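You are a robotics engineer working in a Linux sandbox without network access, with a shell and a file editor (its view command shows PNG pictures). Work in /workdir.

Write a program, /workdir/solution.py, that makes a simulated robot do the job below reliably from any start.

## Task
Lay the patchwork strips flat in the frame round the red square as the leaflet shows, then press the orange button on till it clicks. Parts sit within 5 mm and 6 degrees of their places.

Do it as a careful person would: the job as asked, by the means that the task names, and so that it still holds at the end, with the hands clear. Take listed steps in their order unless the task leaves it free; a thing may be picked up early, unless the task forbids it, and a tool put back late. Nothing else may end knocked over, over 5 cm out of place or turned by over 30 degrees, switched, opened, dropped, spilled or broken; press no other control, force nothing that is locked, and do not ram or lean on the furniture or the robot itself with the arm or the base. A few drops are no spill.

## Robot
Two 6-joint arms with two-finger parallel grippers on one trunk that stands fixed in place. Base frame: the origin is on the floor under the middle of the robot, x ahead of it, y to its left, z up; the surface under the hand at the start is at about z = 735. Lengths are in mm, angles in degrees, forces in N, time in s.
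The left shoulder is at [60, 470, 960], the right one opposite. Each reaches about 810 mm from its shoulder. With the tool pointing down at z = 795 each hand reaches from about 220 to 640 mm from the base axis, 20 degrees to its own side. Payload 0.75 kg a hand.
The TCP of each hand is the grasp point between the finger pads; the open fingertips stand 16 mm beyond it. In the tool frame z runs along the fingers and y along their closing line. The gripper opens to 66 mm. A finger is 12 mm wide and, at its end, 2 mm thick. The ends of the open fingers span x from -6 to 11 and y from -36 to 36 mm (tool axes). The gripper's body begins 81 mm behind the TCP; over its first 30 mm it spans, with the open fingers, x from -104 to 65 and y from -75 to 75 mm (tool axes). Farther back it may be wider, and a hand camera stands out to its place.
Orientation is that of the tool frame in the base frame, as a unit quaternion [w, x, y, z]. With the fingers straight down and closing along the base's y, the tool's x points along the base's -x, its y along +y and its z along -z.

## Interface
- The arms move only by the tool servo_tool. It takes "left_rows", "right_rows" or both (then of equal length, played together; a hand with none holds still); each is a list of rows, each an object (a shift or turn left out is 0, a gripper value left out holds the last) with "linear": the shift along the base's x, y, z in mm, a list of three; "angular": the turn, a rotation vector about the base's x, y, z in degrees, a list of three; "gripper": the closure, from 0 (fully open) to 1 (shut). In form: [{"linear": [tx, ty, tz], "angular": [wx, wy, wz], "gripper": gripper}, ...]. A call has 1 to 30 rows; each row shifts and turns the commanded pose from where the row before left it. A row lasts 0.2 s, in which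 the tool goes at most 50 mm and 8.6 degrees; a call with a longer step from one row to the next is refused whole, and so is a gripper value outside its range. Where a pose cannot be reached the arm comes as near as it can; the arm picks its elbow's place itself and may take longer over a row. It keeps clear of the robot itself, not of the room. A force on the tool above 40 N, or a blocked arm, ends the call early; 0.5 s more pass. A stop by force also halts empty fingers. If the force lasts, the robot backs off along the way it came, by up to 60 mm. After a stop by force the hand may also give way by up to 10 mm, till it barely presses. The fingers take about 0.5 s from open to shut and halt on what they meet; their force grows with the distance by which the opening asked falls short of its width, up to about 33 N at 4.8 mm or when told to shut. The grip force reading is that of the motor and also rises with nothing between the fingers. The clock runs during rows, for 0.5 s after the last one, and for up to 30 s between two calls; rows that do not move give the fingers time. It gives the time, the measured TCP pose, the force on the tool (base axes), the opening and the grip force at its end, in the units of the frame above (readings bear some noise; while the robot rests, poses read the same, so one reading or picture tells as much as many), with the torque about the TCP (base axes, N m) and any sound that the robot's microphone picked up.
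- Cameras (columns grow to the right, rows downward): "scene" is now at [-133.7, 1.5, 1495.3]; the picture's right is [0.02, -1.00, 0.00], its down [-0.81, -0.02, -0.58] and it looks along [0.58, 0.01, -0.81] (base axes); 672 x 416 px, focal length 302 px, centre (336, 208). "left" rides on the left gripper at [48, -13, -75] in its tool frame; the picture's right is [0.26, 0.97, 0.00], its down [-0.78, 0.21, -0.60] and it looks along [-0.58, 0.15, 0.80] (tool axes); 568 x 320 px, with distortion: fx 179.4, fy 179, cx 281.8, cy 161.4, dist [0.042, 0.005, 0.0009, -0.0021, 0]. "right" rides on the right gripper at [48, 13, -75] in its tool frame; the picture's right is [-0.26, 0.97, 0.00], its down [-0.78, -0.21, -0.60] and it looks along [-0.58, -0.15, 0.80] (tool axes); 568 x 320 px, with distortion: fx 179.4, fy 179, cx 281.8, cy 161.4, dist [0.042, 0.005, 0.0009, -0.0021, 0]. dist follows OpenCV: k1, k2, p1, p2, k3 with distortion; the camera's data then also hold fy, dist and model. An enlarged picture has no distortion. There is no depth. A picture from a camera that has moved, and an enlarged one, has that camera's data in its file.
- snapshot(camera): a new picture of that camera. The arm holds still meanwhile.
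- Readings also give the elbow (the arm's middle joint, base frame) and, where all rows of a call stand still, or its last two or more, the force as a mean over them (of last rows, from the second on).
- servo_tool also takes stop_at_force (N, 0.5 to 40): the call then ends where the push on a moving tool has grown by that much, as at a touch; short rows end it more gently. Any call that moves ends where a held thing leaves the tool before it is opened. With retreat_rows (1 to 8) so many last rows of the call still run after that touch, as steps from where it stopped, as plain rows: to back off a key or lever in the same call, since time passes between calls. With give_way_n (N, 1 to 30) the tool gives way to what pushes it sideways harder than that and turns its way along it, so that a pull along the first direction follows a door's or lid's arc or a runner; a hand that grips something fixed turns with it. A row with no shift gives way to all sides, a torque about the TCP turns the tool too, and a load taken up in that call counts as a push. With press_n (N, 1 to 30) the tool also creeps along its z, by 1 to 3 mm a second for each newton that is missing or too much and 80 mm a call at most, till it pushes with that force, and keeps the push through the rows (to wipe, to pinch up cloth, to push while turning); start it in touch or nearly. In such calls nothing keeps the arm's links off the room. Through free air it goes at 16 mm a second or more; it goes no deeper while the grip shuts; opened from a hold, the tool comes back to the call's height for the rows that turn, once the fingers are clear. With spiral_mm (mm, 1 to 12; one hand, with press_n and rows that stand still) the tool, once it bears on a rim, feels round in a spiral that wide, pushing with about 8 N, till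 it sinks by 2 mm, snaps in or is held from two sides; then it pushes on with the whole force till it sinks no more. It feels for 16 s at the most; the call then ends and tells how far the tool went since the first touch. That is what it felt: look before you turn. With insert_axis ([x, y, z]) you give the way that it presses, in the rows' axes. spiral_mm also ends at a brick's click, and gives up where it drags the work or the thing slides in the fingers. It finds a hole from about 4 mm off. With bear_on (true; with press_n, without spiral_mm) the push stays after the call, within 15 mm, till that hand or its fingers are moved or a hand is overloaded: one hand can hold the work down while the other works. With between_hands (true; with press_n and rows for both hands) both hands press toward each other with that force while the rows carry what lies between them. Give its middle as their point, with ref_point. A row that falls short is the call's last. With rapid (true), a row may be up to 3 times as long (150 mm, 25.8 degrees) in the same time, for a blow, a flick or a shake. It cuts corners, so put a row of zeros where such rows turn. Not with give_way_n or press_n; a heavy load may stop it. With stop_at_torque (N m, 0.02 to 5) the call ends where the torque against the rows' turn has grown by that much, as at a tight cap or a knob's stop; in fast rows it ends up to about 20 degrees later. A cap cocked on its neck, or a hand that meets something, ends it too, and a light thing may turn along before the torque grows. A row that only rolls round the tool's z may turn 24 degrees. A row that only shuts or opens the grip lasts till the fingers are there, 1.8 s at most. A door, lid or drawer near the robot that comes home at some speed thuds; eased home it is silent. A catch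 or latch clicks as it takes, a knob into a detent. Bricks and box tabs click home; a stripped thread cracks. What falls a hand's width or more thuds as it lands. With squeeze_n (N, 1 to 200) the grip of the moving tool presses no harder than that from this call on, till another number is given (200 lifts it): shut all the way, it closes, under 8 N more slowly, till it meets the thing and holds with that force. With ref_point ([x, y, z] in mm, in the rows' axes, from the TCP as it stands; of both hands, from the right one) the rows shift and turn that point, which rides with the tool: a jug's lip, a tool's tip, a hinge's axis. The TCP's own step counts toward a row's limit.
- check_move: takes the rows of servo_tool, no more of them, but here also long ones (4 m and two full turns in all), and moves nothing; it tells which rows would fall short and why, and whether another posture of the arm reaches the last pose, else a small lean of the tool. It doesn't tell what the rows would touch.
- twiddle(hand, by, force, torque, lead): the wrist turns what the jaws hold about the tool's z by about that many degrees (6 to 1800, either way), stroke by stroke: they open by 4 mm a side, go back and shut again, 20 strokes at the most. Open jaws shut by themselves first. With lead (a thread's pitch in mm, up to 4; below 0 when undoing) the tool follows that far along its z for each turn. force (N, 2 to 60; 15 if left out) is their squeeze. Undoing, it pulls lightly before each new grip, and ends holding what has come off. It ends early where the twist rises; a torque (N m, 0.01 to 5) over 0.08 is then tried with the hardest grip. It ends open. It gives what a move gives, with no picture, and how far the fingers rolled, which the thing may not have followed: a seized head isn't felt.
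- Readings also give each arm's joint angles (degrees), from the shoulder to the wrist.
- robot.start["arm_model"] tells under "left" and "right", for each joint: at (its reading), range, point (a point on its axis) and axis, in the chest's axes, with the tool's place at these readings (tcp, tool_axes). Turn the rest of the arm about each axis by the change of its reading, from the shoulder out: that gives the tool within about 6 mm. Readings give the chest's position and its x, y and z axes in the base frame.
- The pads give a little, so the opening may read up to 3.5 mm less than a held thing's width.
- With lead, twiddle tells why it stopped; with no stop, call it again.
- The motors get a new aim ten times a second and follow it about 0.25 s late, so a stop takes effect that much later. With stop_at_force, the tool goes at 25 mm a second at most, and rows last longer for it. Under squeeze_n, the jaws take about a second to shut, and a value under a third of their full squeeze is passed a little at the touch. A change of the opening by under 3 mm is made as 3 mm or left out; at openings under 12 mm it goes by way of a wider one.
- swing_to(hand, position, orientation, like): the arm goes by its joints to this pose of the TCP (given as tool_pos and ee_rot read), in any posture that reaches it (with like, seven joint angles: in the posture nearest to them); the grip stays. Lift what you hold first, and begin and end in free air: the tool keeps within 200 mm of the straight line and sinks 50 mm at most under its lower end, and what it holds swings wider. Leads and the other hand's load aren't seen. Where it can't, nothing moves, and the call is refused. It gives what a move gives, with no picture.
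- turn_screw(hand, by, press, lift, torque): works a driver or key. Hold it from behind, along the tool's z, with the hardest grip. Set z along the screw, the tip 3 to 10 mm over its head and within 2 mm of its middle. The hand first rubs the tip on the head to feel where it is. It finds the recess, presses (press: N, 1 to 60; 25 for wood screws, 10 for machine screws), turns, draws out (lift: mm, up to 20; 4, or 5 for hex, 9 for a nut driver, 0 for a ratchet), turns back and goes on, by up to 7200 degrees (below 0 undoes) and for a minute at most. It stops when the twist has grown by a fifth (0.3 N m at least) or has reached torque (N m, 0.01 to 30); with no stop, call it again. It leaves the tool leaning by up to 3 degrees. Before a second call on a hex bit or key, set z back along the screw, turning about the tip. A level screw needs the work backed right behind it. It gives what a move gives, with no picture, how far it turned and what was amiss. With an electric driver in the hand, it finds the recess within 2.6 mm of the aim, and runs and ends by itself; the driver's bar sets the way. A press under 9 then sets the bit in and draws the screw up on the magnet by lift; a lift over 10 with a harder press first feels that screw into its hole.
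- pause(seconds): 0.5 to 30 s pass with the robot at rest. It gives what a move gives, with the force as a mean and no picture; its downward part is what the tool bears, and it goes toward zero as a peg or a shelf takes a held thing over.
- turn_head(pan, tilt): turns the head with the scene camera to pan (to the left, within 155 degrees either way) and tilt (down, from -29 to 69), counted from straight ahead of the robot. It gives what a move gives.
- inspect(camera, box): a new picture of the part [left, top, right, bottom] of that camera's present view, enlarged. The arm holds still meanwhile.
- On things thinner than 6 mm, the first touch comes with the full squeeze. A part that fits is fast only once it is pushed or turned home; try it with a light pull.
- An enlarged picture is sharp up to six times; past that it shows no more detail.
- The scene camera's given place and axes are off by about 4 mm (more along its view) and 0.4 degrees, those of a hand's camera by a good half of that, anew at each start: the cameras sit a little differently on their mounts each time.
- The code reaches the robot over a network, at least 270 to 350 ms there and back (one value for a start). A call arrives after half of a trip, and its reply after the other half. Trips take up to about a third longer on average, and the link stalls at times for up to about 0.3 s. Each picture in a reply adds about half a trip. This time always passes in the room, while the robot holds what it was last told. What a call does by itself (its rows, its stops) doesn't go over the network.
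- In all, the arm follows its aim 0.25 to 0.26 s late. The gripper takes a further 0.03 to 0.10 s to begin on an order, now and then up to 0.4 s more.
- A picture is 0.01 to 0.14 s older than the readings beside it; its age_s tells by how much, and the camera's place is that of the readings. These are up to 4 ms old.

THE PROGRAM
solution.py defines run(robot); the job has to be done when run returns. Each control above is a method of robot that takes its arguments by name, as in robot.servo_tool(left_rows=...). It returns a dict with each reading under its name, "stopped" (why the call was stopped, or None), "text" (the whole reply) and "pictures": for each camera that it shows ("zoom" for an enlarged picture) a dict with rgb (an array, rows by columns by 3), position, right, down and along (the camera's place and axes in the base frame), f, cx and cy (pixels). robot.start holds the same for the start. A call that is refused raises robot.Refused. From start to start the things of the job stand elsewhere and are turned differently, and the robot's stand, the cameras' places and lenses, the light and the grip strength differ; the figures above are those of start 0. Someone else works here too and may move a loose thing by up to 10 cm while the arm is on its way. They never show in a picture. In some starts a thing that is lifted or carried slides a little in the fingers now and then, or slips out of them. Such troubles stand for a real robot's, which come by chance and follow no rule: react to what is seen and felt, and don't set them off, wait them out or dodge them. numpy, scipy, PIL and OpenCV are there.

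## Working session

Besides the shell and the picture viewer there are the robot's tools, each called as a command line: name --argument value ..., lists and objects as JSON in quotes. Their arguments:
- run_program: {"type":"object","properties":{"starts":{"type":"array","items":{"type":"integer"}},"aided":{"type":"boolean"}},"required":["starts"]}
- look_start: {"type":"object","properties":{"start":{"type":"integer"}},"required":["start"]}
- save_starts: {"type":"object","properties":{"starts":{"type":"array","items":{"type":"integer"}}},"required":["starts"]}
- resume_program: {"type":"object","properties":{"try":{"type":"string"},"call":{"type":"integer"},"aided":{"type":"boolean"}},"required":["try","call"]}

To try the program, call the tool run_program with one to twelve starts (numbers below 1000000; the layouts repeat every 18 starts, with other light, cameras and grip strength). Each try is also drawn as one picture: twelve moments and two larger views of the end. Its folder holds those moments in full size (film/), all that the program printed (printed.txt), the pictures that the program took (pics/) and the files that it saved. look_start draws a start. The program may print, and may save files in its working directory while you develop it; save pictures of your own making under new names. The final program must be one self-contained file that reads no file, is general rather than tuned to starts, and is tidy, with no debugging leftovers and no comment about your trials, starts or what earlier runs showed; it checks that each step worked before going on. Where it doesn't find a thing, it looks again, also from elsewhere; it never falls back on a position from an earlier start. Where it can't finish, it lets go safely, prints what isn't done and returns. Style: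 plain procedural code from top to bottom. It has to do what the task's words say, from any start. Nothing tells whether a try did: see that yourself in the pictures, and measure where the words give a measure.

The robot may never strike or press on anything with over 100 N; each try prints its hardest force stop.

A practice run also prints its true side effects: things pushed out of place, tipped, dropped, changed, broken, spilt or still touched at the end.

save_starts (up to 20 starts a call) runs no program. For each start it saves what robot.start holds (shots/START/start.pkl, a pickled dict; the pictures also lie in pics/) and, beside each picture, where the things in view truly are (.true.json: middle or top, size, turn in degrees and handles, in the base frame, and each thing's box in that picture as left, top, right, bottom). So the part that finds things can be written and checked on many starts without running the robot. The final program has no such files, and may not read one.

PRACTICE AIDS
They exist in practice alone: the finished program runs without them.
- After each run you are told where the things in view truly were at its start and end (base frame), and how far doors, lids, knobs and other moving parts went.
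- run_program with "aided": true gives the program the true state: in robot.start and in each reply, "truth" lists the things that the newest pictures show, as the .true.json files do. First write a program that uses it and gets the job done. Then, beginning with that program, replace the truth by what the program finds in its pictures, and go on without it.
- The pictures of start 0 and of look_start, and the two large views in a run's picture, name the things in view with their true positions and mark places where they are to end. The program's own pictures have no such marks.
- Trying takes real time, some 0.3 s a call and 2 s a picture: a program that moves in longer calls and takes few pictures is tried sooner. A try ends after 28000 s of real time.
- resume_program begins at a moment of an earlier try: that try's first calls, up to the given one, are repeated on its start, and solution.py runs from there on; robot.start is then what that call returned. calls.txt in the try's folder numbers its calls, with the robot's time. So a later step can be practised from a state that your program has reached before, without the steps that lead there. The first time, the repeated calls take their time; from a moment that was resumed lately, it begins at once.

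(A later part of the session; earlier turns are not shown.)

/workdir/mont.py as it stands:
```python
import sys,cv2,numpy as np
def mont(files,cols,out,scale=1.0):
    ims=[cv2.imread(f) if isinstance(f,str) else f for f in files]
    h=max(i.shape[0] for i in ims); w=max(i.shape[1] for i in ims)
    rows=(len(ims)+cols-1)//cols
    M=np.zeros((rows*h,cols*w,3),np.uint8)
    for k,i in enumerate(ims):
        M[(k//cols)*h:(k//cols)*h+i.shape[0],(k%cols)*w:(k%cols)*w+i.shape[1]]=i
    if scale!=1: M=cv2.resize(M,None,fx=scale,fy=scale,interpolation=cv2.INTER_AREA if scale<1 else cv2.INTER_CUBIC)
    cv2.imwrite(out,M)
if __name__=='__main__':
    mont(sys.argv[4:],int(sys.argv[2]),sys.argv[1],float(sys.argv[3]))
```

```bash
    """The space that the frame sweeps between two poses."""
    box = corners([-OUTER, -OUTER, -10], [OUTER, OUTER, 40])
    solid = convex(np.r_[apply(start, box), apply(end, box)], shortest=999)
    return {"name": "lane", "pose": np.eye(4), "solids": [solid]}


def free_spots(bodies, piece, keep_clear):
    """Poses at which the piece could lie flat with room round it, and how unwelcome each is."""
    mat, count = bodies["mat"], 30000
    random = np.random.default_rng(0)
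    local = random.uniform([-MAT[0] / 2, -MAT[1] / 2 - 100, 0], [MAT[0] / 2 + 60, MAT[1] / 2 + 100, 0], (count, 3))
    spots = as_poses(np.c_[apply(mat["pose"], local), random.uniform(0, 180, count), np.zeros((count, 2))]) @ DOWN
    half = piece["size"] / 2
    ends = points_at(spots, corners(-half, half)[::2])
    edge = beyond(mat, MAT / 2, ends)
    on_mat, on_table = edge.max(1) < -8, (edge.min(1) > 15) & (edge.max(1) < 110)
    on_table &= beyond(mat, MAT / 2, spots[:, :3, 3]) > 25
    spots[:, 2, 3] = np.where(on_mat, MAT_Z, TABLE_Z) + half[2]
    brink = apply(inverse(mat["pose"]), ends)[..., 0].min(1) + MAT[0] / 2
    usable = (on_mat | on_table) & (brink > 8)
    spots, cost = spots[usable], (1.0 * on_table + 0.5 * ramp(brink, 50, 0))[usable]
    spine = points_at(spots, np.linspace(-1, 1, int(half[0] / 8) + 1)[:, None] * (half[0] - half[1]) * X)
    room = clearance(spine, [b for b in located(bodies, but=piece) if b is not mat] + keep_clear).min(1)
    room = np.minimum(room, clearance(spine, [bodies["leaflet"]]).min(1) - 35) - 1.3 * half[1]
    spots, cost = spots[room > 15], (cost + ramp(room, 28, 12))[room > 15]
    # Only spots near the middle are in reach of both hands, so more of those are kept.
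    kept = np.argsort((30 + abs(spots[:, 1, 3])) ** 2 * random.random(len(spots)))[:350]
    return spots[kept], cost[kept]


def resting(piece):
    """The piece's pose without its roll about its own length."""
    return piece["pose"] @ turn(x=-roll_of(piece["pose"]))


def on_side(piece):
    return piece["turns"] == 2 and abs(roll_of(piece["pose"])) > 50


def quarter_roll(bodies, piece):
    """For a strip on its side, its roll by which it has tipped away from the mat's nearest edge; else 0."""
    sides = beyond(bodies["mat"], MAT / 2, apply(resting(piece), [Y, -Y]))
    return 0 if not on_side(piece) else -90 if sides[0] > sides[1] else 90


def plan_move(job, piece, frame_pose, keep_clear):
    """The first move on the best way of a piece to its place; with spaces to keep clear, a move out of them."""
    bodies, arms = job["bodies"], job["arms"]
    others, opening = located(bodies, but=piece), opening_for(piece)
    grips, fit_to_lay, grip_cost = grips_on(piece)
    flips = np.array([turn(z=yaw) for yaw in np.arange(0, 360, 360 / piece["turns"])])[:, None]
    roll = quarter_roll(bodies, piece)

    # The fingers may also come down aslant: the piece rolls square to them as they shut.
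    slants = np.array([0, -8, 8, -16, 16, -24, 24])
    takes = np.array([turn(x=slant) @ grips for slant in slants])
    take = np.array([pose_cost(arm, resting(piece) @ takes, opening, others) for arm in arms])
    take += (slants[:, None] / 12) ** 2 + grip_cost
    if piece["turns"] == 2:
        take[:, 1 if piece["sure"] or roll else 0:, fit_to_lay] = np.inf
        take[:, :, ~fit_to_lay] += 2 * bool(roll)
    place = frame_pose @ piece["place"]
    lay = np.array([pose_cost(arm, shift(z=8) @ place @ flips @ grips, opening, [bodies["mat"], bodies["leaflet"]])
                    for arm in arms])
    lay[:, :, ~fit_to_lay | (points_at(grips, gripper_points(0)[48:])[..., 2].min(1) < 22)] = np.inf

    options = []
    direct = take.min(1) + lay.min(1) + (np.inf if keep_clear or roll else 0)
    a, g = np.unravel_index(direct.argmin(), direct.shape)
    options.append((direct[a, g], a, g, "frame", piece["place"] @ flips[lay[a, :, g].argmin(), 0]))
    if direct.min() > REGRIP:
        spots, spot_cost = free_spots(bodies, piece, keep_clear)
        there = np.array([pose_cost(arm, spots[:, None] @ grips) for arm in arms]) + grip_cost
        onward = lay.min(1)[:, None]
        for _ in range(3):
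            rest = spot_cost + REGRIP + (there + onward).min((0, 2))
            down = (there - grip_cost + rest[:, None]).min(1, initial=np.inf)
            down = down.reshape(len(arms), -1, len(flips)).min(2).repeat(len(flips), 1)
            onward = np.minimum(onward, down[:, None])
        rest = np.minimum(rest, 50) + np.linalg.norm(spots[:, :3, 3] - piece["pose"][:3, 3], axis=1) / 400
        tipped = shift(z=4) @ turn(x=TIPPED * np.sign(roll)) if roll else np.eye(4)
        ends = spots[:, None] @ flips[:, 0] @ tipped
        for a, arm in enumerate(arms):
            chosen = np.argsort(take[a].min(0))[:np.isfinite(take[a].min(0)).sum()]
            tools = ends[:, :, None] @ turn(x=-roll) @ grips[chosen]
            total = take[a].min(0)[chosen] + rest[:, None, None] + np.zeros(tools.shape[:3])
            best = np.unravel_index(np.argsort(total + pose_cost(arm, tools), axis=None)[:1500], total.shape)
            totals = total[best] + pose_cost(arm, tools[best], opening, others)
            options += [(cost, a, chosen[k], "mat", inverse(bodies["mat"]["pose"]) @ ends[n, f])
                        for cost, n, f, k in sorted(zip(totals, *best))[:1]]
    cost, a, g, base, end = min(options, key=lambda option: option[0])
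    note("PLAN", piece["name"], arms[a]["name"], base, "cost", cost, "direct", direct.min(), "grip", as_numbers(grips[g])[[0, 3, 4]], "slant", slants[take[a, :, g].argmin()], "roll", roll, (bodies[base]["pose"] @ end)[:2, 3])  # dev
    if np.isinf(cost):
        raise Setback(f"the {piece['name']} is out of reach")
    return {"arm": arms[a], "take": takes[take[a, :, g].argmin(), g], "roll": roll, "base": bodies[base], "end": end}
E
cat > src/g_hands.py <<'E'

# ---------------------------------------------------------------- handling the pieces

CARRY_Z = MAT_Z + PIN_TOP + 15    # the underside of what is carried


def lowest_point(arm, tool):
    """The height of the fingers' ends, or of the underside of what they hold."""
    points = corners_of(arm["held"], arm["grip"]) if arm["held"] else finger_points(arm["opening"], [0])
    return apply(tool, points)[..., 2].min()


def raised(arm, tool, least=0.0):
    """The tool pose lifted to where it can travel, and by least at any rate."""
    return shift(z=max(CARRY_Z - lowest_point(arm, tool), least)) @ tool


def holds_something(arm):
    return arm["held"] is not None and arm["opening"] > 8


def take_up(job, piece, plan):
    arm, bodies = plan["arm"], job["bodies"]
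    was_flat = piece["sure"]
    travel(job, arm, raised(arm, resting(piece) @ plan["take"], 35), opening_for(piece) + 14)
    look_at_lying(job, arm, piece, 2.0)
    if quarter_roll(bodies, piece) != plan["roll"] or was_flat and not piece["sure"]:
        raise Setback(f"the {piece['name']} lies otherwise than it seemed")
    go_straight(arm, shift(z=19) @ resting(piece) @ plan["take"], within=3, opening=opening_for(piece))
    look_at_lying(job, arm, piece, 0.7)
    go_straight(arm, resting(piece) @ plan["take"], step=5, within=1.5 if plan["base"] is bodies["frame"] else 2.5)
    piece["handled"] = True
    set_fingers(arm, 0)

    # The fingers centre the piece and square it up; only its place and pitch between them stay as they were.
    grip = inverse(true_pose(arm)) @ resting(piece)
    along, across = unit(grip[:3, 0] * [1, 0, 1]), np.sign(grip[1, 1]) * Y
    grip[:3] = np.c_[along, across, np.cross(along, across), grip[:3, 3] * [1, 0, 1]]
    arm.update(held=piece, grip=grip @ turn(x=plan["roll"]), taken_at=true_pose(arm))
    note("  shut", arm["opening"], "depth", corners_of(piece, piece["pose"])[:, 2].max() - apply(true_pose(arm), finger_points(20, [0]))[..., 2].min())  # dev
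    piece["sure"] = False
    go_straight(arm, raised(arm, true_pose(arm), 20), step=9)
    if not holds_something(arm):
        raise Setback(f"the {piece['name']} is not in the fingers")


def tool_for(arm, plan, offset):
    """The tool pose that brings the held piece to its end, shifted by offset."""
    return shift(*offset) @ plan["base"]["pose"] @ plan["end"] @ inverse(arm["grip"])


def carry(job, plan, offset):
    arm = plan["arm"]
    travel(job, arm, raised(arm, tool_for(arm, plan, offset), 20))
    if not holds_something(arm):
        raise Setback(f"the {arm['held']['name']} slipped out")
    look_at_held(job, arm, 2.0)


def release(arm, gap=10.0):
    piece = arm["held"]
    piece["pose"] = true_pose(arm) @ arm["grip"]
    arm["held"] = None
    set_fingers(arm, arm["opening"] + gap)


def set_aside(job, piece, plan):
    """Sets the held piece down on a free spot; a strip that lay on its side is let go so that it falls flat."""
    arm = plan["arm"]
    carry(job, plan, 0 * Z)
    go_straight(arm, tool_for(arm, plan, 10 * Z))
    go_straight(arm, tool_for(arm, plan, 1.5 * Z), step=4, free=False)
    release(arm)
    if plan["roll"]:
        back = -unit(true_pose(arm)[:3, 2] * [1, 1, 0])
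        go_straight(arm, shift(*20 * back + Z) @ true_pose(arm), step=5, free=False)


def sticking_out(bodies, piece):
    """How far the strips laid so far reach into this strip's place."""
    local = inverse(place_of(bodies, piece))
    reach = [apply(local, corners_of(other, other["pose"]))[:, 1].max() + WIDTH / 2
             for other in pieces(bodies) if other["number"] < piece["number"] and near_place(bodies, other)]
    return max(reach + [0])


def lay_strip(job, piece, plan):
    """Lowers the held strip a little outside its place, slides it up against the others and lets it go."""
    arm, bodies = plan["arm"], job["bodies"]
    last_ring = piece["ring"] == len(RINGS)
    outward = place_of(bodies, piece)[:3, 1]
    beside = (sticking_out(bodies, piece) + (2.5 if last_ring else 4.0)) * outward
    # An end that lies against the frame's wall is kept a little away from it.
    lengthwise = (inverse(place_of(bodies, piece)) @ bodies["frame"]["pose"])[0, 3] / 10
    ease = 1.0 * last_ring * lengthwise * place_of(bodies, piece)[:3, 0]
    carry(job, plan, beside)
    go_straight(arm, tool_for(arm, plan, beside + ease + (THICK + 4) * Z), within=2.0)
    look_at_held(job, arm, 0.7)
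    fingers = apply(tool_for(arm, plan, 0 * Z), finger_points(WIDTH, [0]))[..., 2].min()
    height = np.clip(MAT_Z + FLOOR + THICK + 1.5 - fingers, 5, 11)
    note("  height", height, "out", sticking_out(bodies, piece))  # dev
    go_straight(arm, tool_for(arm, plan, beside + ease + (12.5 if last_ring else height) * Z), step=4, within=1.5)
    go_straight(arm, tool_for(arm, plan, -2.0 * outward + ease + height * Z), step=2, free=False)
    release(arm)
    piece["pose"] = place_of(bodies, piece)


def over_pin(job, plan, height):
    """Brings the held piece over the pin, so many millimetres above its place."""
    arm = plan["arm"]
    carry(job, plan, 0 * Z)
    go_straight(arm, tool_for(arm, plan, (height + 3) * Z), within=2.0)
    look_at_held(job, arm, 0.7)
    go_straight(arm, tool_for(arm, plan, height * Z), within=1.2)


def thread_square(job, piece, plan):
    """Lowers the held square onto the pin, feeling round for it if the hole is a little off."""
    arm = plan["arm"]
    over_pin(job, plan, PIN_TOP - FLOOR + 2)
    for x, y in ((0, 0), (3, 0), (0, 3), (-3, 0), (0, -3), (4, 2), (-2, 4), (-4, -2), (2, -4)):
        go_straight(arm, tool_for(arm, plan, [x, y, 13]), step=3, free=False)
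        if true_pose(arm)[2, 3] - tool_for(arm, plan, 0 * Z)[2, 3] < 17:
            go_straight(arm, tool_for(arm, plan, 2 * Z), step=4, free=False)
            release(arm)
            piece["pose"] = place_of(job["bodies"], piece)
            return
    raise Setback("the red square does not go onto the pin")


def withdraw(job, arm):
    go_straight(arm, raised(arm, true_pose(arm), 5), step=10)
    travel(job, arm, parking_pose(arm))


def look_after(job, arm, piece):
    """Lifts the open hand off a piece and looks how it has come to lie."""
    go_straight(arm, raised(arm, true_pose(arm), 15), step=8)
    set_fingers(arm, 55)
    piece["sure"] = True
    look_at_lying(job, arm, piece, 0.7)


def move_piece(job, piece, frame_pose, keep_clear):
    plan = plan_move(job, piece, frame_pose, keep_clear)
    arm = plan["arm"]
    take_up(job, piece, plan)
    if plan["base"] is job["bodies"]["mat"]:
        set_aside(job, piece, plan)
    elif piece["ring"] == 0:
        thread_square(job, piece, plan)
        look_after(job, arm, piece)
    elif piece["turns"] == 2:
        lay_strip(job, piece, plan)
        look_after(job, arm, piece)
    else:
        press_button(job, piece, plan)
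    withdraw(job, arm)


def best_stance(job, stances, opening, obstacles):
    """The arm and the row of tool poses, out of many such rows, that are least awkward."""
    leans = np.degrees(np.arccos(-stances[:, 0, 2, 2].clip(-1, 1)))
    costs = np.array([pose_cost(arm, stances, opening, obstacles).max(1) + 0.5 * (leans / 25) ** 2
                      for arm in job["arms"]])
    if np.isinf(costs.min()):
        raise Setback("out of reach")
    a, k = np.unravel_index(costs.argmin(), costs.shape)
    return job["arms"][a], stances[k]


def slide_frame(job, distance):
    """Draws the frame nearer, or pushes it away, by its near wall with two spread fingers."""
    bodies, frame = job["bodies"], job["bodies"]["frame"]
    way = np.sign(distance)
    wall, height = (-OUTER, 7.0) if way > 0 else (-INNER, FLOOR + 3.0)
    stances = []
    for lean in range(0, 43, 6):
        pose = turn(y=-lean) @ DOWN
        fingers = apply(pose, finger_points(WIDEST, np.linspace(0, 0.4, 15))).reshape(-1, 3)
        lift = height - fingers[:, 2].min()
        front = way * (way * fingers[fingers[:, 2] + lift < WALL - 2, 0]).max()
        stances.append([shift(wall - front + x, 0, lift) @ pose for x in (-5 * way, distance)])
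    arm, (start, end) = best_stance(job, frame["pose"] @ np.array(stances), WIDEST, [bodies["mat"]])
    start = inverse(frame["pose"]) @ start
    note("SLIDE", distance, arm["name"], as_numbers(end))  # dev
    travel(job, arm, raised(arm, frame["pose"] @ start), WIDEST)
    locate_hand(job, arm, 2.0)
    go_straight(arm, shift(z=16) @ frame["pose"] @ start, within=2.5)
    locate_hand(job, arm, 0.7)
    start = frame["pose"] @ start
    go_straight(arm, start, step=5, within=2.0)
    errors = error_near(arm, arm["read"])
    for pose in line(start, end, 30):
        follow(arm, line(arm["read"], moved(pose, -errors), 6))
        note("      miss", twist_between(moved(pose, -errors), arm["read"]), arm["force"])  # dev
    arm["sightings"].append((arm["read"], errors))
    go_straight(arm, shift(*-4 * way * frame["pose"][:3, 0] + 2 * Z) @ true_pose(arm), step=2)
    move_frame(job, frame["pose"] @ shift(distance))
    withdraw(job, arm)
E
cat > devhead.py <<'E'


# ---- dev helpers
def dev_truth(body):
    for t in BOT.truth or []:
        w=t['name'].split()[0]
        if (body['name']=='frame' and w=='patchwork') or ('size' in body and w==body['colour'] and (w in('red','orange') or abs(max(t['size'])-body['size'][0])<3)): return t
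DEV={'off':np.zeros(3)}
def dev_err(body,pose):
    t=dev_truth(body)
    if t is None: return ''
    per=360/body.get('turns',4)
    return 'ERR %s yaw %.1f tilt %.0f/%s'%(pose[:3,3]-t['centre']-DEV['off'],(yaw_of(pose)-t['yaw']+per/2)%per-per/2,np.degrees(np.arccos(min(1,pose[2,2]))),t['tilt'])
def dev_draw(view,bodies,k=1.5):
    im=cv2.resize((255*(view['rgb']/255)**.7).astype(np.uint8),None,fx=k,fy=k,interpolation=cv2.INTER_CUBIC)
    eye=view['pose'][:3,3]
    for b in bodies:
        if b['name']=='leaflet': continue
        m,h,n=outline(eye,b)
        ok=~hidden(eye,m,[o for o in bodies if o is not b]+[c for c in view['covers'] if c['name']!=b['name']],2.5)
        A=(project(view,m-h*.4)+.5)*k-.5; B=(project(view,m+h*.4)+.5)*k-.5
        for a,c in zip(A[ok],B[ok]):
            if abs(a).max()<4000 and abs(c).max()<4000: cv2.line(im,tuple((a*16).astype(int)),tuple((c*16).astype(int)),(255,0,255) if b.get('mark') else (0,255,255),1,cv2.LINE_AA,4)
    return im[:,:,::-1]
def dev_look(job,arm,piece,tool,near,far,fits,best,n):
    T=best['trusts']; f=lambda l:'%.2f/%d'%(support(l),sum(map(len,l)))
    note('    look',twist_between(tool,best['tool']),'marks',f(T[:n-1]),'fing',f(T[n-1:n]),*(['piece',f(T[-2:-1]),f(T[-1:]),'g',best['guess'],[round(float(x['support']),2) for x in fits],twist_between(piece['pose'] if not arm['held'] else best['tool']@arm['grip'],best['pose']),dev_err(piece,best['pose'])] if piece else []))
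    ch=best['tool']@inverse(tool); B=located(job['bodies'],but=piece)+([dict(piece,pose=best['pose'],mark=1)] if piece else [])+[fingertips(arm,best['tool'])]
    cv=lambda v:[dict(c,pose=ch@c['pose']) for c in v['covers']]
    cv2.imwrite('look%04d.jpg'%BOT.n,np.hstack([dev_draw(dict(near,pose=ch@near['pose'],covers=cv(near)),B,1.3),dev_draw(dict(far,covers=cv(far)),B,1)[:416]]) if far['rgb'].shape[0]>=416 else np.hstack([dev_draw(dict(near,pose=ch@near['pose'],covers=cv(near)),B,1.3)[:far['rgb'].shape[0]],dev_draw(dict(far,covers=cv(far)),B,1)]))
def dev_round(job,close):
    B=job['bodies']; t=dev_truth(B['frame']); out=[]
    if t: DEV['off']=np.r_[B['frame']['pose'][:2,3]-t['centre'][:2],0]
    for p in pieces(B):
        if near_place(B,p):
            d=(inverse(B['frame']['pose'])@p['pose'])[:3,3]-p['place'][:3,3]; per=360/p['turns']
            y=(yaw_of(p['pose'])-yaw_of(place_of(B,p))+per/2)%per-per/2; q=dev_truth(p)
            out.append('%s%d(%.1f %.1f %.1fd%s)'%(p['colour'][:2],p['size'][0],d[0],d[1],y,'' if p['sure'] else ' UP'))
            if q and t:
                e=apply(turn(z=-yaw_of(B['frame']['pose'])),np.array(q['centre'])-[*t['centre'][:2],MAT_Z])-p['place'][:3,3]
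                if np.abs(e-d).max()>1.4: out[-1]+='!%s'%e
    note('ROUND frame',B['frame']['pose'][:2,3],yaw_of(B['frame']['pose']),' '.join(out))
    cv2.imwrite('round%04d.jpg'%BOT.n,dev_draw(close,located(B)))
E
cat > build.py <<'E'
import sys,glob,re
files=sorted(glob.glob('src/[a-z]_*.py'))
s='\n'.join(open(f).read() for f in files)
if 'final' in sys.argv: s=''.join(l for l in s.splitlines(True) if not l.rstrip().endswith('# dev'))
else:
    for a in sys.argv[1:]: s+='\n'+open(a).read()
    s+=open('devhead.py').read()+open('devtail.py').read()
open('solution.py','w').write(s); compile(s,'solution.py','exec'); print(len(s.splitlines()),'lines')
E
python3 - <<'E'
s=open('/workdir/src/a_geometry.py').read()
s=s.replace('''    return dict(bodies)
''','''    return {name: dict(body, number=number) for number, (name, body) in enumerate(bodies)}
''')
open('/workdir/src/a_geometry.py','w').write(s)
E
cat > exp/e6.py <<'E'

def run(robot):
    job={"robot":robot,"bodies":make_bodies(),"arms":[make_arm(robot,"left",1),make_arm(robot,"right",-1)]}
    bodies=job["bodies"]
    for arm in job["arms"]: follow(arm,line(arm["read"],parking_pose(arm),40))
    first_look(job); look_round(job)
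    zoom(job,bodies["orange button"]["pose"][:3,3],6); print(dev_truth(bodies["orange button"]))
    for arm in job["arms"]: calibrate(job,arm); withdraw(job,arm)
    frame=bodies["frame"]
    for k in range(4):
        goal=frame_goal(bodies); L=lane(frame["pose"],goal)
        way=[p for p in pieces(bodies) if clearance(corners_of(p,p["pose"]),[L]).min()<6]
        if not way: break
        move_piece(job,way[0],goal,[L]); look_round(job)
    slide_frame(job,(inverse(frame["pose"])@goal)[0,3]); look_round(job)
    for p in pieces(bodies)[:3]:
        move_piece(job,p,frame["pose"],[]); look_round(job)
E
python3 build.py exp/e6.py
```

```text
1526 lines
```

run_program --starts '[0]' --aided true

```text
start 0: the program ran to its end; ended at 456 s after 228 calls; force stops 0; side effects: none; picture: runs/010_start0/film.png
truly, at the start (base frame, mm): patchwork frame middle [510.0, -10.0, 755.0], turned -90.0 degrees; red centre square middle [357.0, -85.0, 749.0], turned 89.0 degrees; yellow patchwork strip middle [349.0, -11.0, 749.0], turned -87.0 degrees; pink patchwork strip middle [303.0, -164.0, 749.0], turned 90.0 degrees; teal patchwork strip middle [623.0, 420.0, 749.0], turned -1.0 degrees; blue patchwork strip middle [658.0, 303.0, 749.0], turned 104.0 degrees; cream patchwork strip middle [312.0, -267.0, 749.0], turned -88.0 degrees; yellow patchwork strip middle [557.0, 375.0, 749.0], turned 99.0 degrees; green patchwork strip middle [508.0, -446.0, 749.0], turned 122.0 degrees; purple patchwork strip middle [513.0, -220.0, 749.0], turned -88.0 degrees; pink patchwork strip middle [430.0, 431.0, 749.0], turned -93.0 degrees; white patchwork strip middle [358.0, -230.0, 749.0], turned -90.0 degrees; blue patchwork strip middle [612.0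, 324.0, 749.0], turned -90.0 degrees; teal patchwork strip middle [546.0, 220.0, 749.0], turned -90.0 degrees; yellow patchwork strip middle [425.0, -420.0, 749.0], turned 80.0 degrees; cream patchwork strip middle [487.0, 304.0, 749.0], turned -89.0 degrees
truly, at the end (base frame, mm): patchwork frame middle [418.0, -9.0, 755.0], turned -90.0 degrees; red centre square middle [418.0, -9.0, 756.0], turned 90.0 degrees; yellow patchwork strip middle [451.0, -8.0, 756.0], turned 89.0 degrees; pink patchwork strip middle [428.0, -38.0, 756.0], turned -180.0 degrees; teal patchwork strip middle [623.0, 420.0, 749.0], turned -1.0 degrees; blue patchwork strip middle [658.0, 303.0, 748.0], turned 104.0 degrees; cream patchwork strip middle [312.0, -267.0, 749.0], turned -88.0 degrees; yellow patchwork strip middle [557.0, 375.0, 749.0], turned 99.0 degrees; green patchwork strip middle [508.0, -446.0, 749.0], turned 122.0 degrees; purple patchwork strip middle [513.0, -220.0, 749.0], turned -88.0 degrees; pink patchwork strip middle [430.0, 431.0, 749.0], turned -93.0 degrees; white patchwork strip middle [358.0, -230.0, 749.0], turned -90.0 degrees; blue patchwork strip middle [612.0, 324.0, 749.0], turned -90.0 degrees; teal patchwork strip middle [546.0, 220.0, 749.0], turned -90.0 degrees; yellow patchwork strip middle [425.0, -420.0, 749.0], turned 80.0 degrees; cream patchwork strip middle [487.0, 304.0, 749.0], turned -89.0 degrees
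None
calls 228 real 341 cpu 50
```

```bash
cd /workdir && cat runs/010*/notes.txt | tr -s ' ' | grep -v "^[0-9] found" | head -120
```

```text
6 mat [-3.8 0.1 -2.8 0. -0.3 -0.1] 0.55
9 frame [0.1 0.1 0.1] 0.73
9 ROUND frame [507.2 -9.8] -0.16 
10 travel 10 0.0
12 travel 4 0.0
14 travel 4 0.0
16 mount [ 0.1 -0.2 0.9] 0.79
18 look [-3.9 -1.7 0.2 0.2 -0.8 1. ] marks 0.69/262 fing 0.43/25
20 look [-0. 0. -0.2 -0. -0. -0. ] marks 0.69/262 fing 0.44/23
21 miss [-0. -0.8 -3.8 0. 0. 0. ]
21 travel 14 0.0
22 travel 10 0.0
24 travel 4 0.0
26 travel 4 0.0
28 mount [-2.2 0.7 0.9] 0.88
30 look [-3.4 -0.5 0.1 -2.5 -1.5 1.6] marks 0.73/127 fing 0.44/24
32 look [ 0. -0. 0.1 -0. -0. -0. ] marks 0.73/127 fing 0.49/21
33 miss [-1. 0.1 -4.8 -0. 0.1 -0.1]
33 travel 13 0.0
34 PLAN red square right mat cost 3.75 direct inf grip [ -4.6 180. 7. ] slant 0 roll 0 [ 419.2 -188.7]
34 travel 24 0.0
37 look [ 0.3 3.9 0.5 1.2 -0.5 0.4] marks 0.77/85 fing 0.25/15 piece 0.95/22 0.84/7 g 0 [0.92, 0.95] [ 0.1 -0.2 0. 0. 0. -0.4] ERR [-1.8 -0.3 0. ] yaw -0.4 tilt 0/0
38 miss [ 0. 2. 1.3 0. -0.3 0.1]
40 look [-0.2 0.5 0.3 -0.1 -0.1 0. ] marks 0.66/75 fing 0.22/15 piece 0.88/24 0.00/0 g 0 [0.88, 0.88] [-0.1 0.7 0. 0. 0. -0. ] ERR [-1.9 0.3 0. ] yaw -0.4 tilt 0/0
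41 miss [-2.9 -0.4 0.2 -0.2 -0.1 0.5]
42 miss [-2.5 0.3 -0.1 -0.3 0.1 0.2]
43 shut 38.4 depth 11.71
44 miss [-1.4 -0.7 -7.8 -1. 0.7 -0. ]
44 travel 28 0.0
48 look [-1.8 0.6 -1.5 -0. 0.5 0.2] marks 0.83/104 fing 0.65/12 piece 0.75/18 0.82/16 g 0 [0.78, 0.83] [-0.3 0.2 -1.1 -0. -0.4 -0. ] ERR [-1.1 -0.8 -1.7] yaw 0.4 tilt 3/2
49 miss [-3.8 -2. -0.1 -0.3 0. -0.1]
50 miss [-2.4 -1.7 -1.6 -0.3 0. 0.1]
52 miss [-1.2 -0.8 -2. -0. -0.1 -0. ]
52 travel 15 0.0
56 frame [-0. 0. -0.] 0.72
56 found red square [ 415.4 -189.3 749. ] True 0.83 [np.float64(1.29)]
56 ROUND frame [507.2 -9.8] -0.16 
56 PLAN yellow 40 mm strip right mat cost 3.87 direct inf grip [ -4.6 180. 7. ] slant 0 roll 0 [ 419.1 -268.9]
56 travel 18 0.0
59 look [-1.4 -0.1 -0.9 -0. 0.3 -0.3] marks 0.75/129 fing 0.06/9 piece 0.93/18 0.86/7 g 0 [0.91, 0.93] [ 0.3 -0.4 0. 0. 0. 0.4] ERR [-1.3 -0.1 0. ] yaw -0.3 tilt 0/0
60 miss [-1.7 0.9 -0.1 -0. -0.4 -0.1]
62 look [-0.5 0.1 -0.1 0. -0. 0.1] marks 0.74/84 fing 0.00/0 piece 0.90/18 0.82/10 g 0 [0.87, 0.89] [-0.1 -0.1 0. 0. 0. -0. ] ERR [-1.4 -0.3 0. ] yaw -0.3 tilt 0/0
63 miss [-2.8 0.1 -0.1 -0.3 -0.1 0.1]
64 miss [-0.9 -0.9 -0.1 -0.2 -0. 0.1]
65 shut 18.4 depth 11.56
66 miss [-1.7 -2.4 -8.8 -0.6 0.4 0.1]
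66 travel 9 0.0
69 look [-1.7 0.5 -1.1 -0. 1. 0.4] marks 0.89/135 fing 0.58/20 piece 0.90/8 0.72/18 g 1 [0.66, 0.78] [-0.3 1.3 0.9 1. 0.3 0. ] ERR [-1.6 -0.2 -0.9] yaw 0.4 tilt 2/1
70 miss [-1.8 -1.4 1.4 -0.5 0.5 -0.3]
71 miss [-0.5 0.2 -0.3 -0.1 -0. 0.3]
73 miss [-0.9 0.9 -0.4 0.1 -0.1 -0. ]
73 travel 13 0.0
77 frame [-0. 0. 0.] 0.72
77 found yellow 40 mm strip [ 418.9 -267.9 749. ] True 0.81 [np.float64(1.25)]
77 ROUND frame [507.2 -9.7] -0.15 
77 PLAN orange button left mat cost 3.76 direct inf grip [ 2.3 60. 7. ] slant 0 roll 0 [347.6 152. ]
77 travel 16 0.0
80 look [-0.6 -1. 6. -1.5 1.2 -0.2] marks 0.18/91 fing 0.43/15 piece 0.97/18 0.94/9 g 0 [0.96, 0.95] [ 0.3 0.2 0. 0. 0. -0.1] 
81 miss [ 2.2 2. -1.1 1.3 -1.9 -2. ]
82 miss [-1.5 -1. -0.5 0.2 -0.3 0.1]
84 look [-0.6 0. 0.8 0.6 -0.1 0.1] marks 0.09/67 fing 0.27/18 piece 0.87/18 0.77/7 g 0 [0.84, 0.87] [-0.5 0.3 0. 0. 0. 0.1] 
85 miss [-0.4 -1.6 5.3 -0.1 -0.4 -0.1]
86 miss [ 0.3 -2.3 5.5 -0.4 -0.5 0. ]
87 miss [ 0.3 -2.4 5.4 -0.4 -0.4 -0.1]
88 miss [ 0.5 -2.4 5.4 -0.7 -0.3 0. ]
89 miss [ 0.4 -2.4 5.4 -0.5 -0.3 0.2]
90 shut 23.4 depth 6.55
91 miss [ -2.1 2.5 -16.3 1.1 0.8 0. ]
91 travel 36 0.0
95 look [ 1.2 1.3 -2.8 0.4 -0.7 -0.4] marks 0.39/51 fing 0.00/6 piece 0.89/10 0.18/1 g 1 [0.6, 0.88] [ 0.9 -0.3 4.3 0. 1.1 0. ] 
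96 miss [-2.3 2.4 -5.6 0.7 1. -0.4]
97 miss [-0.2 0.6 -2.2 -0. 0.1 0.1]
99 miss [ 0.9 -2.7 -1. -0.1 -0.1 -0. ]
99 travel 25 0.0
103 frame [ 0.1 -0.1 -0. ] 0.7
103 found green 200 mm strip [432.6 198.5 749. ] True 0.91 [np.float64(1.32)]
103 found orange button [349. 151.6 748. ] True 0.82 [np.float64(1.11)]
103 ROUND frame [507.3 -9.8] -0.15 
103 SLIDE -92.31 right [320.7 -9.3 767.3 -0.1 -12. 0. ]
103 travel 19 0.0
106 frame [-0.4 0.3 0. ] 0.79
106 look [ 1.3 1.3 0.7 -0.1 -0.4 -0.6] marks 0.79/113 fing 0.82/7
107 miss [-3.3 0.7 -2.2 -0. -0.1 0.2]
108 miss [-1.9 1. 0.1 -0. -0. 0.2]
110 frame [-0. 0. 0.] 0.78
110 look [-0.3 0.1 -0. -0. 0. -0. ] marks 0.80/103 fing 0.70/6
111 miss [ 0.6 0.1 1.4 -0. 0.1 -0. ]
112 miss [ 8.7 -2.9 1.2 0.1 -0.8 -0.4] [7. 4.3 2.3]
113 miss [ 7. -0. 1.5 0.4 -0.7 -0.8] [4.5 0.3 0.2]
114 miss [ 4.7 -0.2 3.2 0.2 -0.4 -0.5] [5.2 1. 1. ]
115 miss [ 1.5 -0.1 2.9 0.2 -0.5 -0.2] [4.6 1.2 2. ]
116 miss [-4.4 1.2 -0.5 -0.2 0.5 0.1]
117 miss [-5.8 0.9 -8. -0.8 0.7 0.5]
117 travel 18 0.0
121 frame [0.7 0.5 0.1] 0.79
121 ROUND frame [415.4 -8.8] -0.03 
121 PLAN red square right frame cost -0.03 direct -0.03 grip [4.6 0. 7. ] slant 0 roll 0 [415.4 -8.8]
121 travel 15 0.0
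124 look [ 0.9 -0.7 -0.2 0. 0.1 0.2] marks 0.79/149 fing 0.86/17 piece 0.94/22 0.96/15 g 1 [0.85, 0.95] [ 0.7 -0.3 -0.7 1.2 -2.2 -0.1] ERR [-0.2 0.1 -0.7] yaw 0.5 tilt 2/0
125 miss [-1.6 0.9 -1.6 0.4 0. 0.3]
127 look [-0.1 0.4 0.2 -0.1 0.1 0.1] marks 0.82/110 fing 0.88/16 piece 0.82/23 0.93/14 g 1 [0.79, 0.86] [ 0.1 0. -0.8 2.1 -2.2 0.3] ERR [-0.2 0.2 -0.8] yaw 0.8 tilt 3/0
128 miss [-1.9 -0.7 -0.6 -0.2 0.2 0.3]
129 miss [-0.7 -0.6 -0.7 0. 0.1 0. ]
130 shut 38.6 depth 12.08
131 miss [ 0.5 0. -1.4 -0.1 0.2 0.1]
131 travel 21 0.0
134 frame [-0.1 0. -0. ] 0.77
134 look [ 1.1 0.4 -1.5 -0.5 0.4 -0.6] marks 0.75/158 fing 0.93/9 piece 0.63/20 0.75/9 g 0 [0.67, 0.65] [ 0.1 -0.4 -0.5 -0. -0. -0. ] ERR [ 0.4 0. -1.9] yaw 0.9 tilt 3/3
135 miss [-1.8 0.6 -4.3 -0.3 0.1 -0.3]
136 miss [-0.3 2.1 2.5 0.3 -0.5 -0.3]
137 miss [ 0.5 0.1 -0.5 -0. 0. -0.2]
139 frame [-0. 0. 0.] 0.76
139 look [-0.1 -0. -0.6 -0.1 0.1 0.1] marks 0.74/134 fing 0.91/9 piece 0.61/20 0.90/11 g 0 [0.71, 0.72] [ 0.1 -0.3 -0.2 0.1 0. -0.1] ERR [ 0.5 -0.3 -2. ] yaw 0.9 tilt 0/1
140 miss [-2.3 -0.1 -3.7 -0.6 0.3 0.2]
141 miss [-1.7 0. -4.1 -0.4 0.1 0.2]
142 miss [-0.3 1. -0.9 0.1 -0.1 0.2]
143 miss [ 1.5 0.6 6.9 0.2 -0.2 -0.1]
144 miss [-0.5 1.7 7. 0.3 -0.3 -0. ]
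145 miss [ 2.6 -0.9 6.8 -0. -0.2 -0.4]
146 miss [ 3.1 0. 4.8 0.3 -0.6 -0.2]
```

```bash
cd /workdir && cat runs/010*/notes.txt | tr -s ' ' | grep -v "^[0-9] found" | tail -n +121 | grep -v "travel\| frame \["; cd runs/010_start0; python3 ../../mont.py ../../pics/m.png 1 1 look0080.jpg look0139.jpg $(ls look*.jpg | tail -7 | head -2)
```

```text
147 miss [ 0. 1.8 5.8 0.1 -0.1 -0.1]
148 miss [-1.8 -0.5 6.2 -0.2 0.2 0.1]
149 miss [ 4.5 -1.5 7.1 -0. -0.2 -0.4]
150 miss [ 3.7 1.4 5.3 0.4 -0.6 -0.3]
151 miss [-0.8 3.6 3.4 0.3 0.1 0.2]
152 miss [ 1.2 0.1 4.2 0.1 -0.2 -0.3]
154 miss [ 0.1 -0.4 -1.1 -0.2 0.1 0. ]
157 look [-0.5 0.1 0.2 -0. -0. 0. ] marks 0.75/170 fing 0.90/9 piece 0.79/23 0.87/20 g 1 [0.71, 0.83] [ 1.2 -0.1 -0.3 -0.1 -4.3 -0.9] ERR [ 1.1 0.2 -1.3] yaw 0.0 tilt 4/0
158 miss [-0. 0.3 -1.6 -0.1 -0.1 -0.1]
162 PLAN yellow 40 mm strip right frame cost 0.02 direct 0.02 grip [ 6.1 0. 14. ] slant 0 roll 0 [445.4 -8.4]
165 look [ 1.6 1.2 1.5 -0.1 -0.1 0.5] marks 0.85/83 fing 0.41/12 piece 0.86/18 0.77/16 g 0 [0.82, 0.82] [ 0.1 0. 0. 0. 0. -0.5] ERR [-1.4 -0.5 0. ] yaw -0.4 tilt 0/0
166 miss [ 0.3 1.7 -1.6 0.2 0.1 0.3]
168 look [-0.1 -0. -0.2 0.1 -0. -0.2] marks 0.88/62 fing 0.51/3 piece 0.84/15 0.77/16 g 0 [0.8, 0.85] [ 0.1 -0.2 0. 0. 0. -0.4] ERR [-1.3 -0.7 0. ] yaw -0.8 tilt 0/0
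169 miss [ 0.2 2.1 -0.3 0.3 0. 0.3]
170 miss [-0.3 2.7 0. 0. -0.2 0.2]
171 miss [-1.8 2.1 -0.4 0. 0.1 -0.1]
172 miss [-0.1 -0. 0.3 -0.1 -0. -0.1]
173 shut 18.4 depth 6.7
174 miss [ 1.1 -0.4 -1.8 -0.1 0.2 0. ]
177 look [ 0.4 -0.6 -1.6 -0.2 0.5 -0.2] marks 0.77/48 fing 0.64/19 piece 0.90/8 0.84/12 g 0 [0.87, 0.9] [-0.3 -0.6 -0.9 0. 0.1 0. ] ERR [ 1.4 -0.6 -1.3] yaw -0.4 tilt 2/2
178 miss [-2.4 -0. -2.2 -0.5 -0.1 -0.6]
179 miss [-0.8 0.4 0.9 -0.2 -0. 0. ]
181 look [-0.5 -0.2 -0.7 0.1 0.2 0. ] marks 0.72/39 fing 0.61/20 piece 0.94/8 0.84/12 g 0 [0.88, 0.89] [-0.1 -0. -0.3 0.1 0.1 0. ] ERR [ 0.7 -0.9 -1.8] yaw 0.1 tilt 0/1
181 height 6.94 out 0.51
182 miss [-0.7 -0. 3.9 0.1 -0.2 -0.2]
183 miss [-0.6 0.7 2.1 0.2 -0.3 0.1]
184 miss [-1.3 -0.1 0.5 -0.1 -0.1 0. ]
185 miss [ 1.9 -0.3 -2. 0.2 -0.2 -0.6]
187 miss [-1.7 -1.1 -5.8 -0.6 0.6 0.2]
190 look [-0.3 0.5 0.8 -0.2 -0.2 0.2] marks 0.75/113 fing 0.69/19 piece 0.92/16 0.66/5 g 0 [0.86, 0.82] [ 3.2 -0.3 0. 0. 0. -1.5] ERR [ 0.5 -0.5 -1. ] yaw 0.4 tilt 0/0
191 miss [ 0.2 0.6 -0.5 0. 0.1 0.1]
195 PLAN pink 60 mm strip right frame cost -0.03 direct -0.03 grip [4.6 0. 7. ] slant 0 roll 0 [424.9 -38.6]
198 look [ 0.9 -0.5 0. 0.5 -0.1 0.3] marks 0.75/104 fing 0.71/15 piece 0.96/22 0.86/10 g 0 [0.93, 0.93] [0.3 0.2 0. 0. 0. 0.3] ERR [-1.8 0.1 0. ] yaw 0.0 tilt 0/0
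199 miss [ 0.8 1.3 -0.4 0.2 0.4 0.5]
201 look [-0.3 0.6 -0.4 0.1 -0.1 0.1] marks 0.79/83 fing 0.00/0 piece 0.96/22 0.82/8 g 0 [0.92, 0.93] [ 0.1 -0.1 0. 0. 0. -0.3] ERR [-1.7 -0.1 0. ] yaw -0.3 tilt 0/0
202 miss [2.6 2.1 0.6 0.3 0. 0. ]
203 miss [ 2.1 1. -0.6 0.1 -0.2 0. ]
204 miss [1. 0.1 0.2 0.1 0. 0.1]
205 shut 18.4 depth 6.61
206 miss [ 1.6 0.3 -3.9 -0.2 0.1 0.2]
209 look [ 1.1 0.3 0.9 0.2 -0.6 -0.4] marks 0.78/108 fing 0.00/0 piece 0.83/12 0.00/0 g 0 [0.83, 0.8] [ 0.1 -0. -0.1 0.1 0. 0. ] ERR [-0.6 0. -0.7] yaw 0.2 tilt 1/1
210 miss [-1.5 -0.2 -4.3 -0.4 -0.1 -0.3]
211 miss [-1.6 -0.4 -3.2 -0.4 0.2 0.3]
212 miss [-0.5 -1. -0.7 -0.3 -0. -0.2]
214 look [-0.4 0.1 -0.3 0.1 0.1 0.1] marks 0.76/77 fing 0.00/0 piece 0.98/12 0.00/0 g 0 [0.98, 0.94] [-0.1 0. -0.1 0. -0. 0. ] ERR [-0.1 0.4 -1.2] yaw -0.1 tilt 0/0
214 height 7.91 out 0.93
215 miss [ 0.2 0.5 5.8 0.4 -0.2 -0.1]
216 miss [-1.1 -1.7 0.3 -0.2 0. 0.4]
217 miss [-0.3 -1.1 0.5 -0.1 0. 0. ]
218 miss [-0.7 -0.8 -0.4 -0.1 0. 0. ]
220 miss [-1.4 -1.3 -4.1 -0.3 0.3 -0.1]
223 look [ 0.3 -0.5 0.1 0.1 0. -0.1] marks 0.76/70 fing 0.65/15 piece 0.93/22 0.00/0 g 0 [0.93, 0.95] [-0.7 0.8 0. 0. 0. -0.4] ERR [-0.9 -0.2 -1. ] yaw -0.4 tilt 0/0
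224 miss [ 1.1 2. 4.7 0.6 -0.4 -0.1]
```

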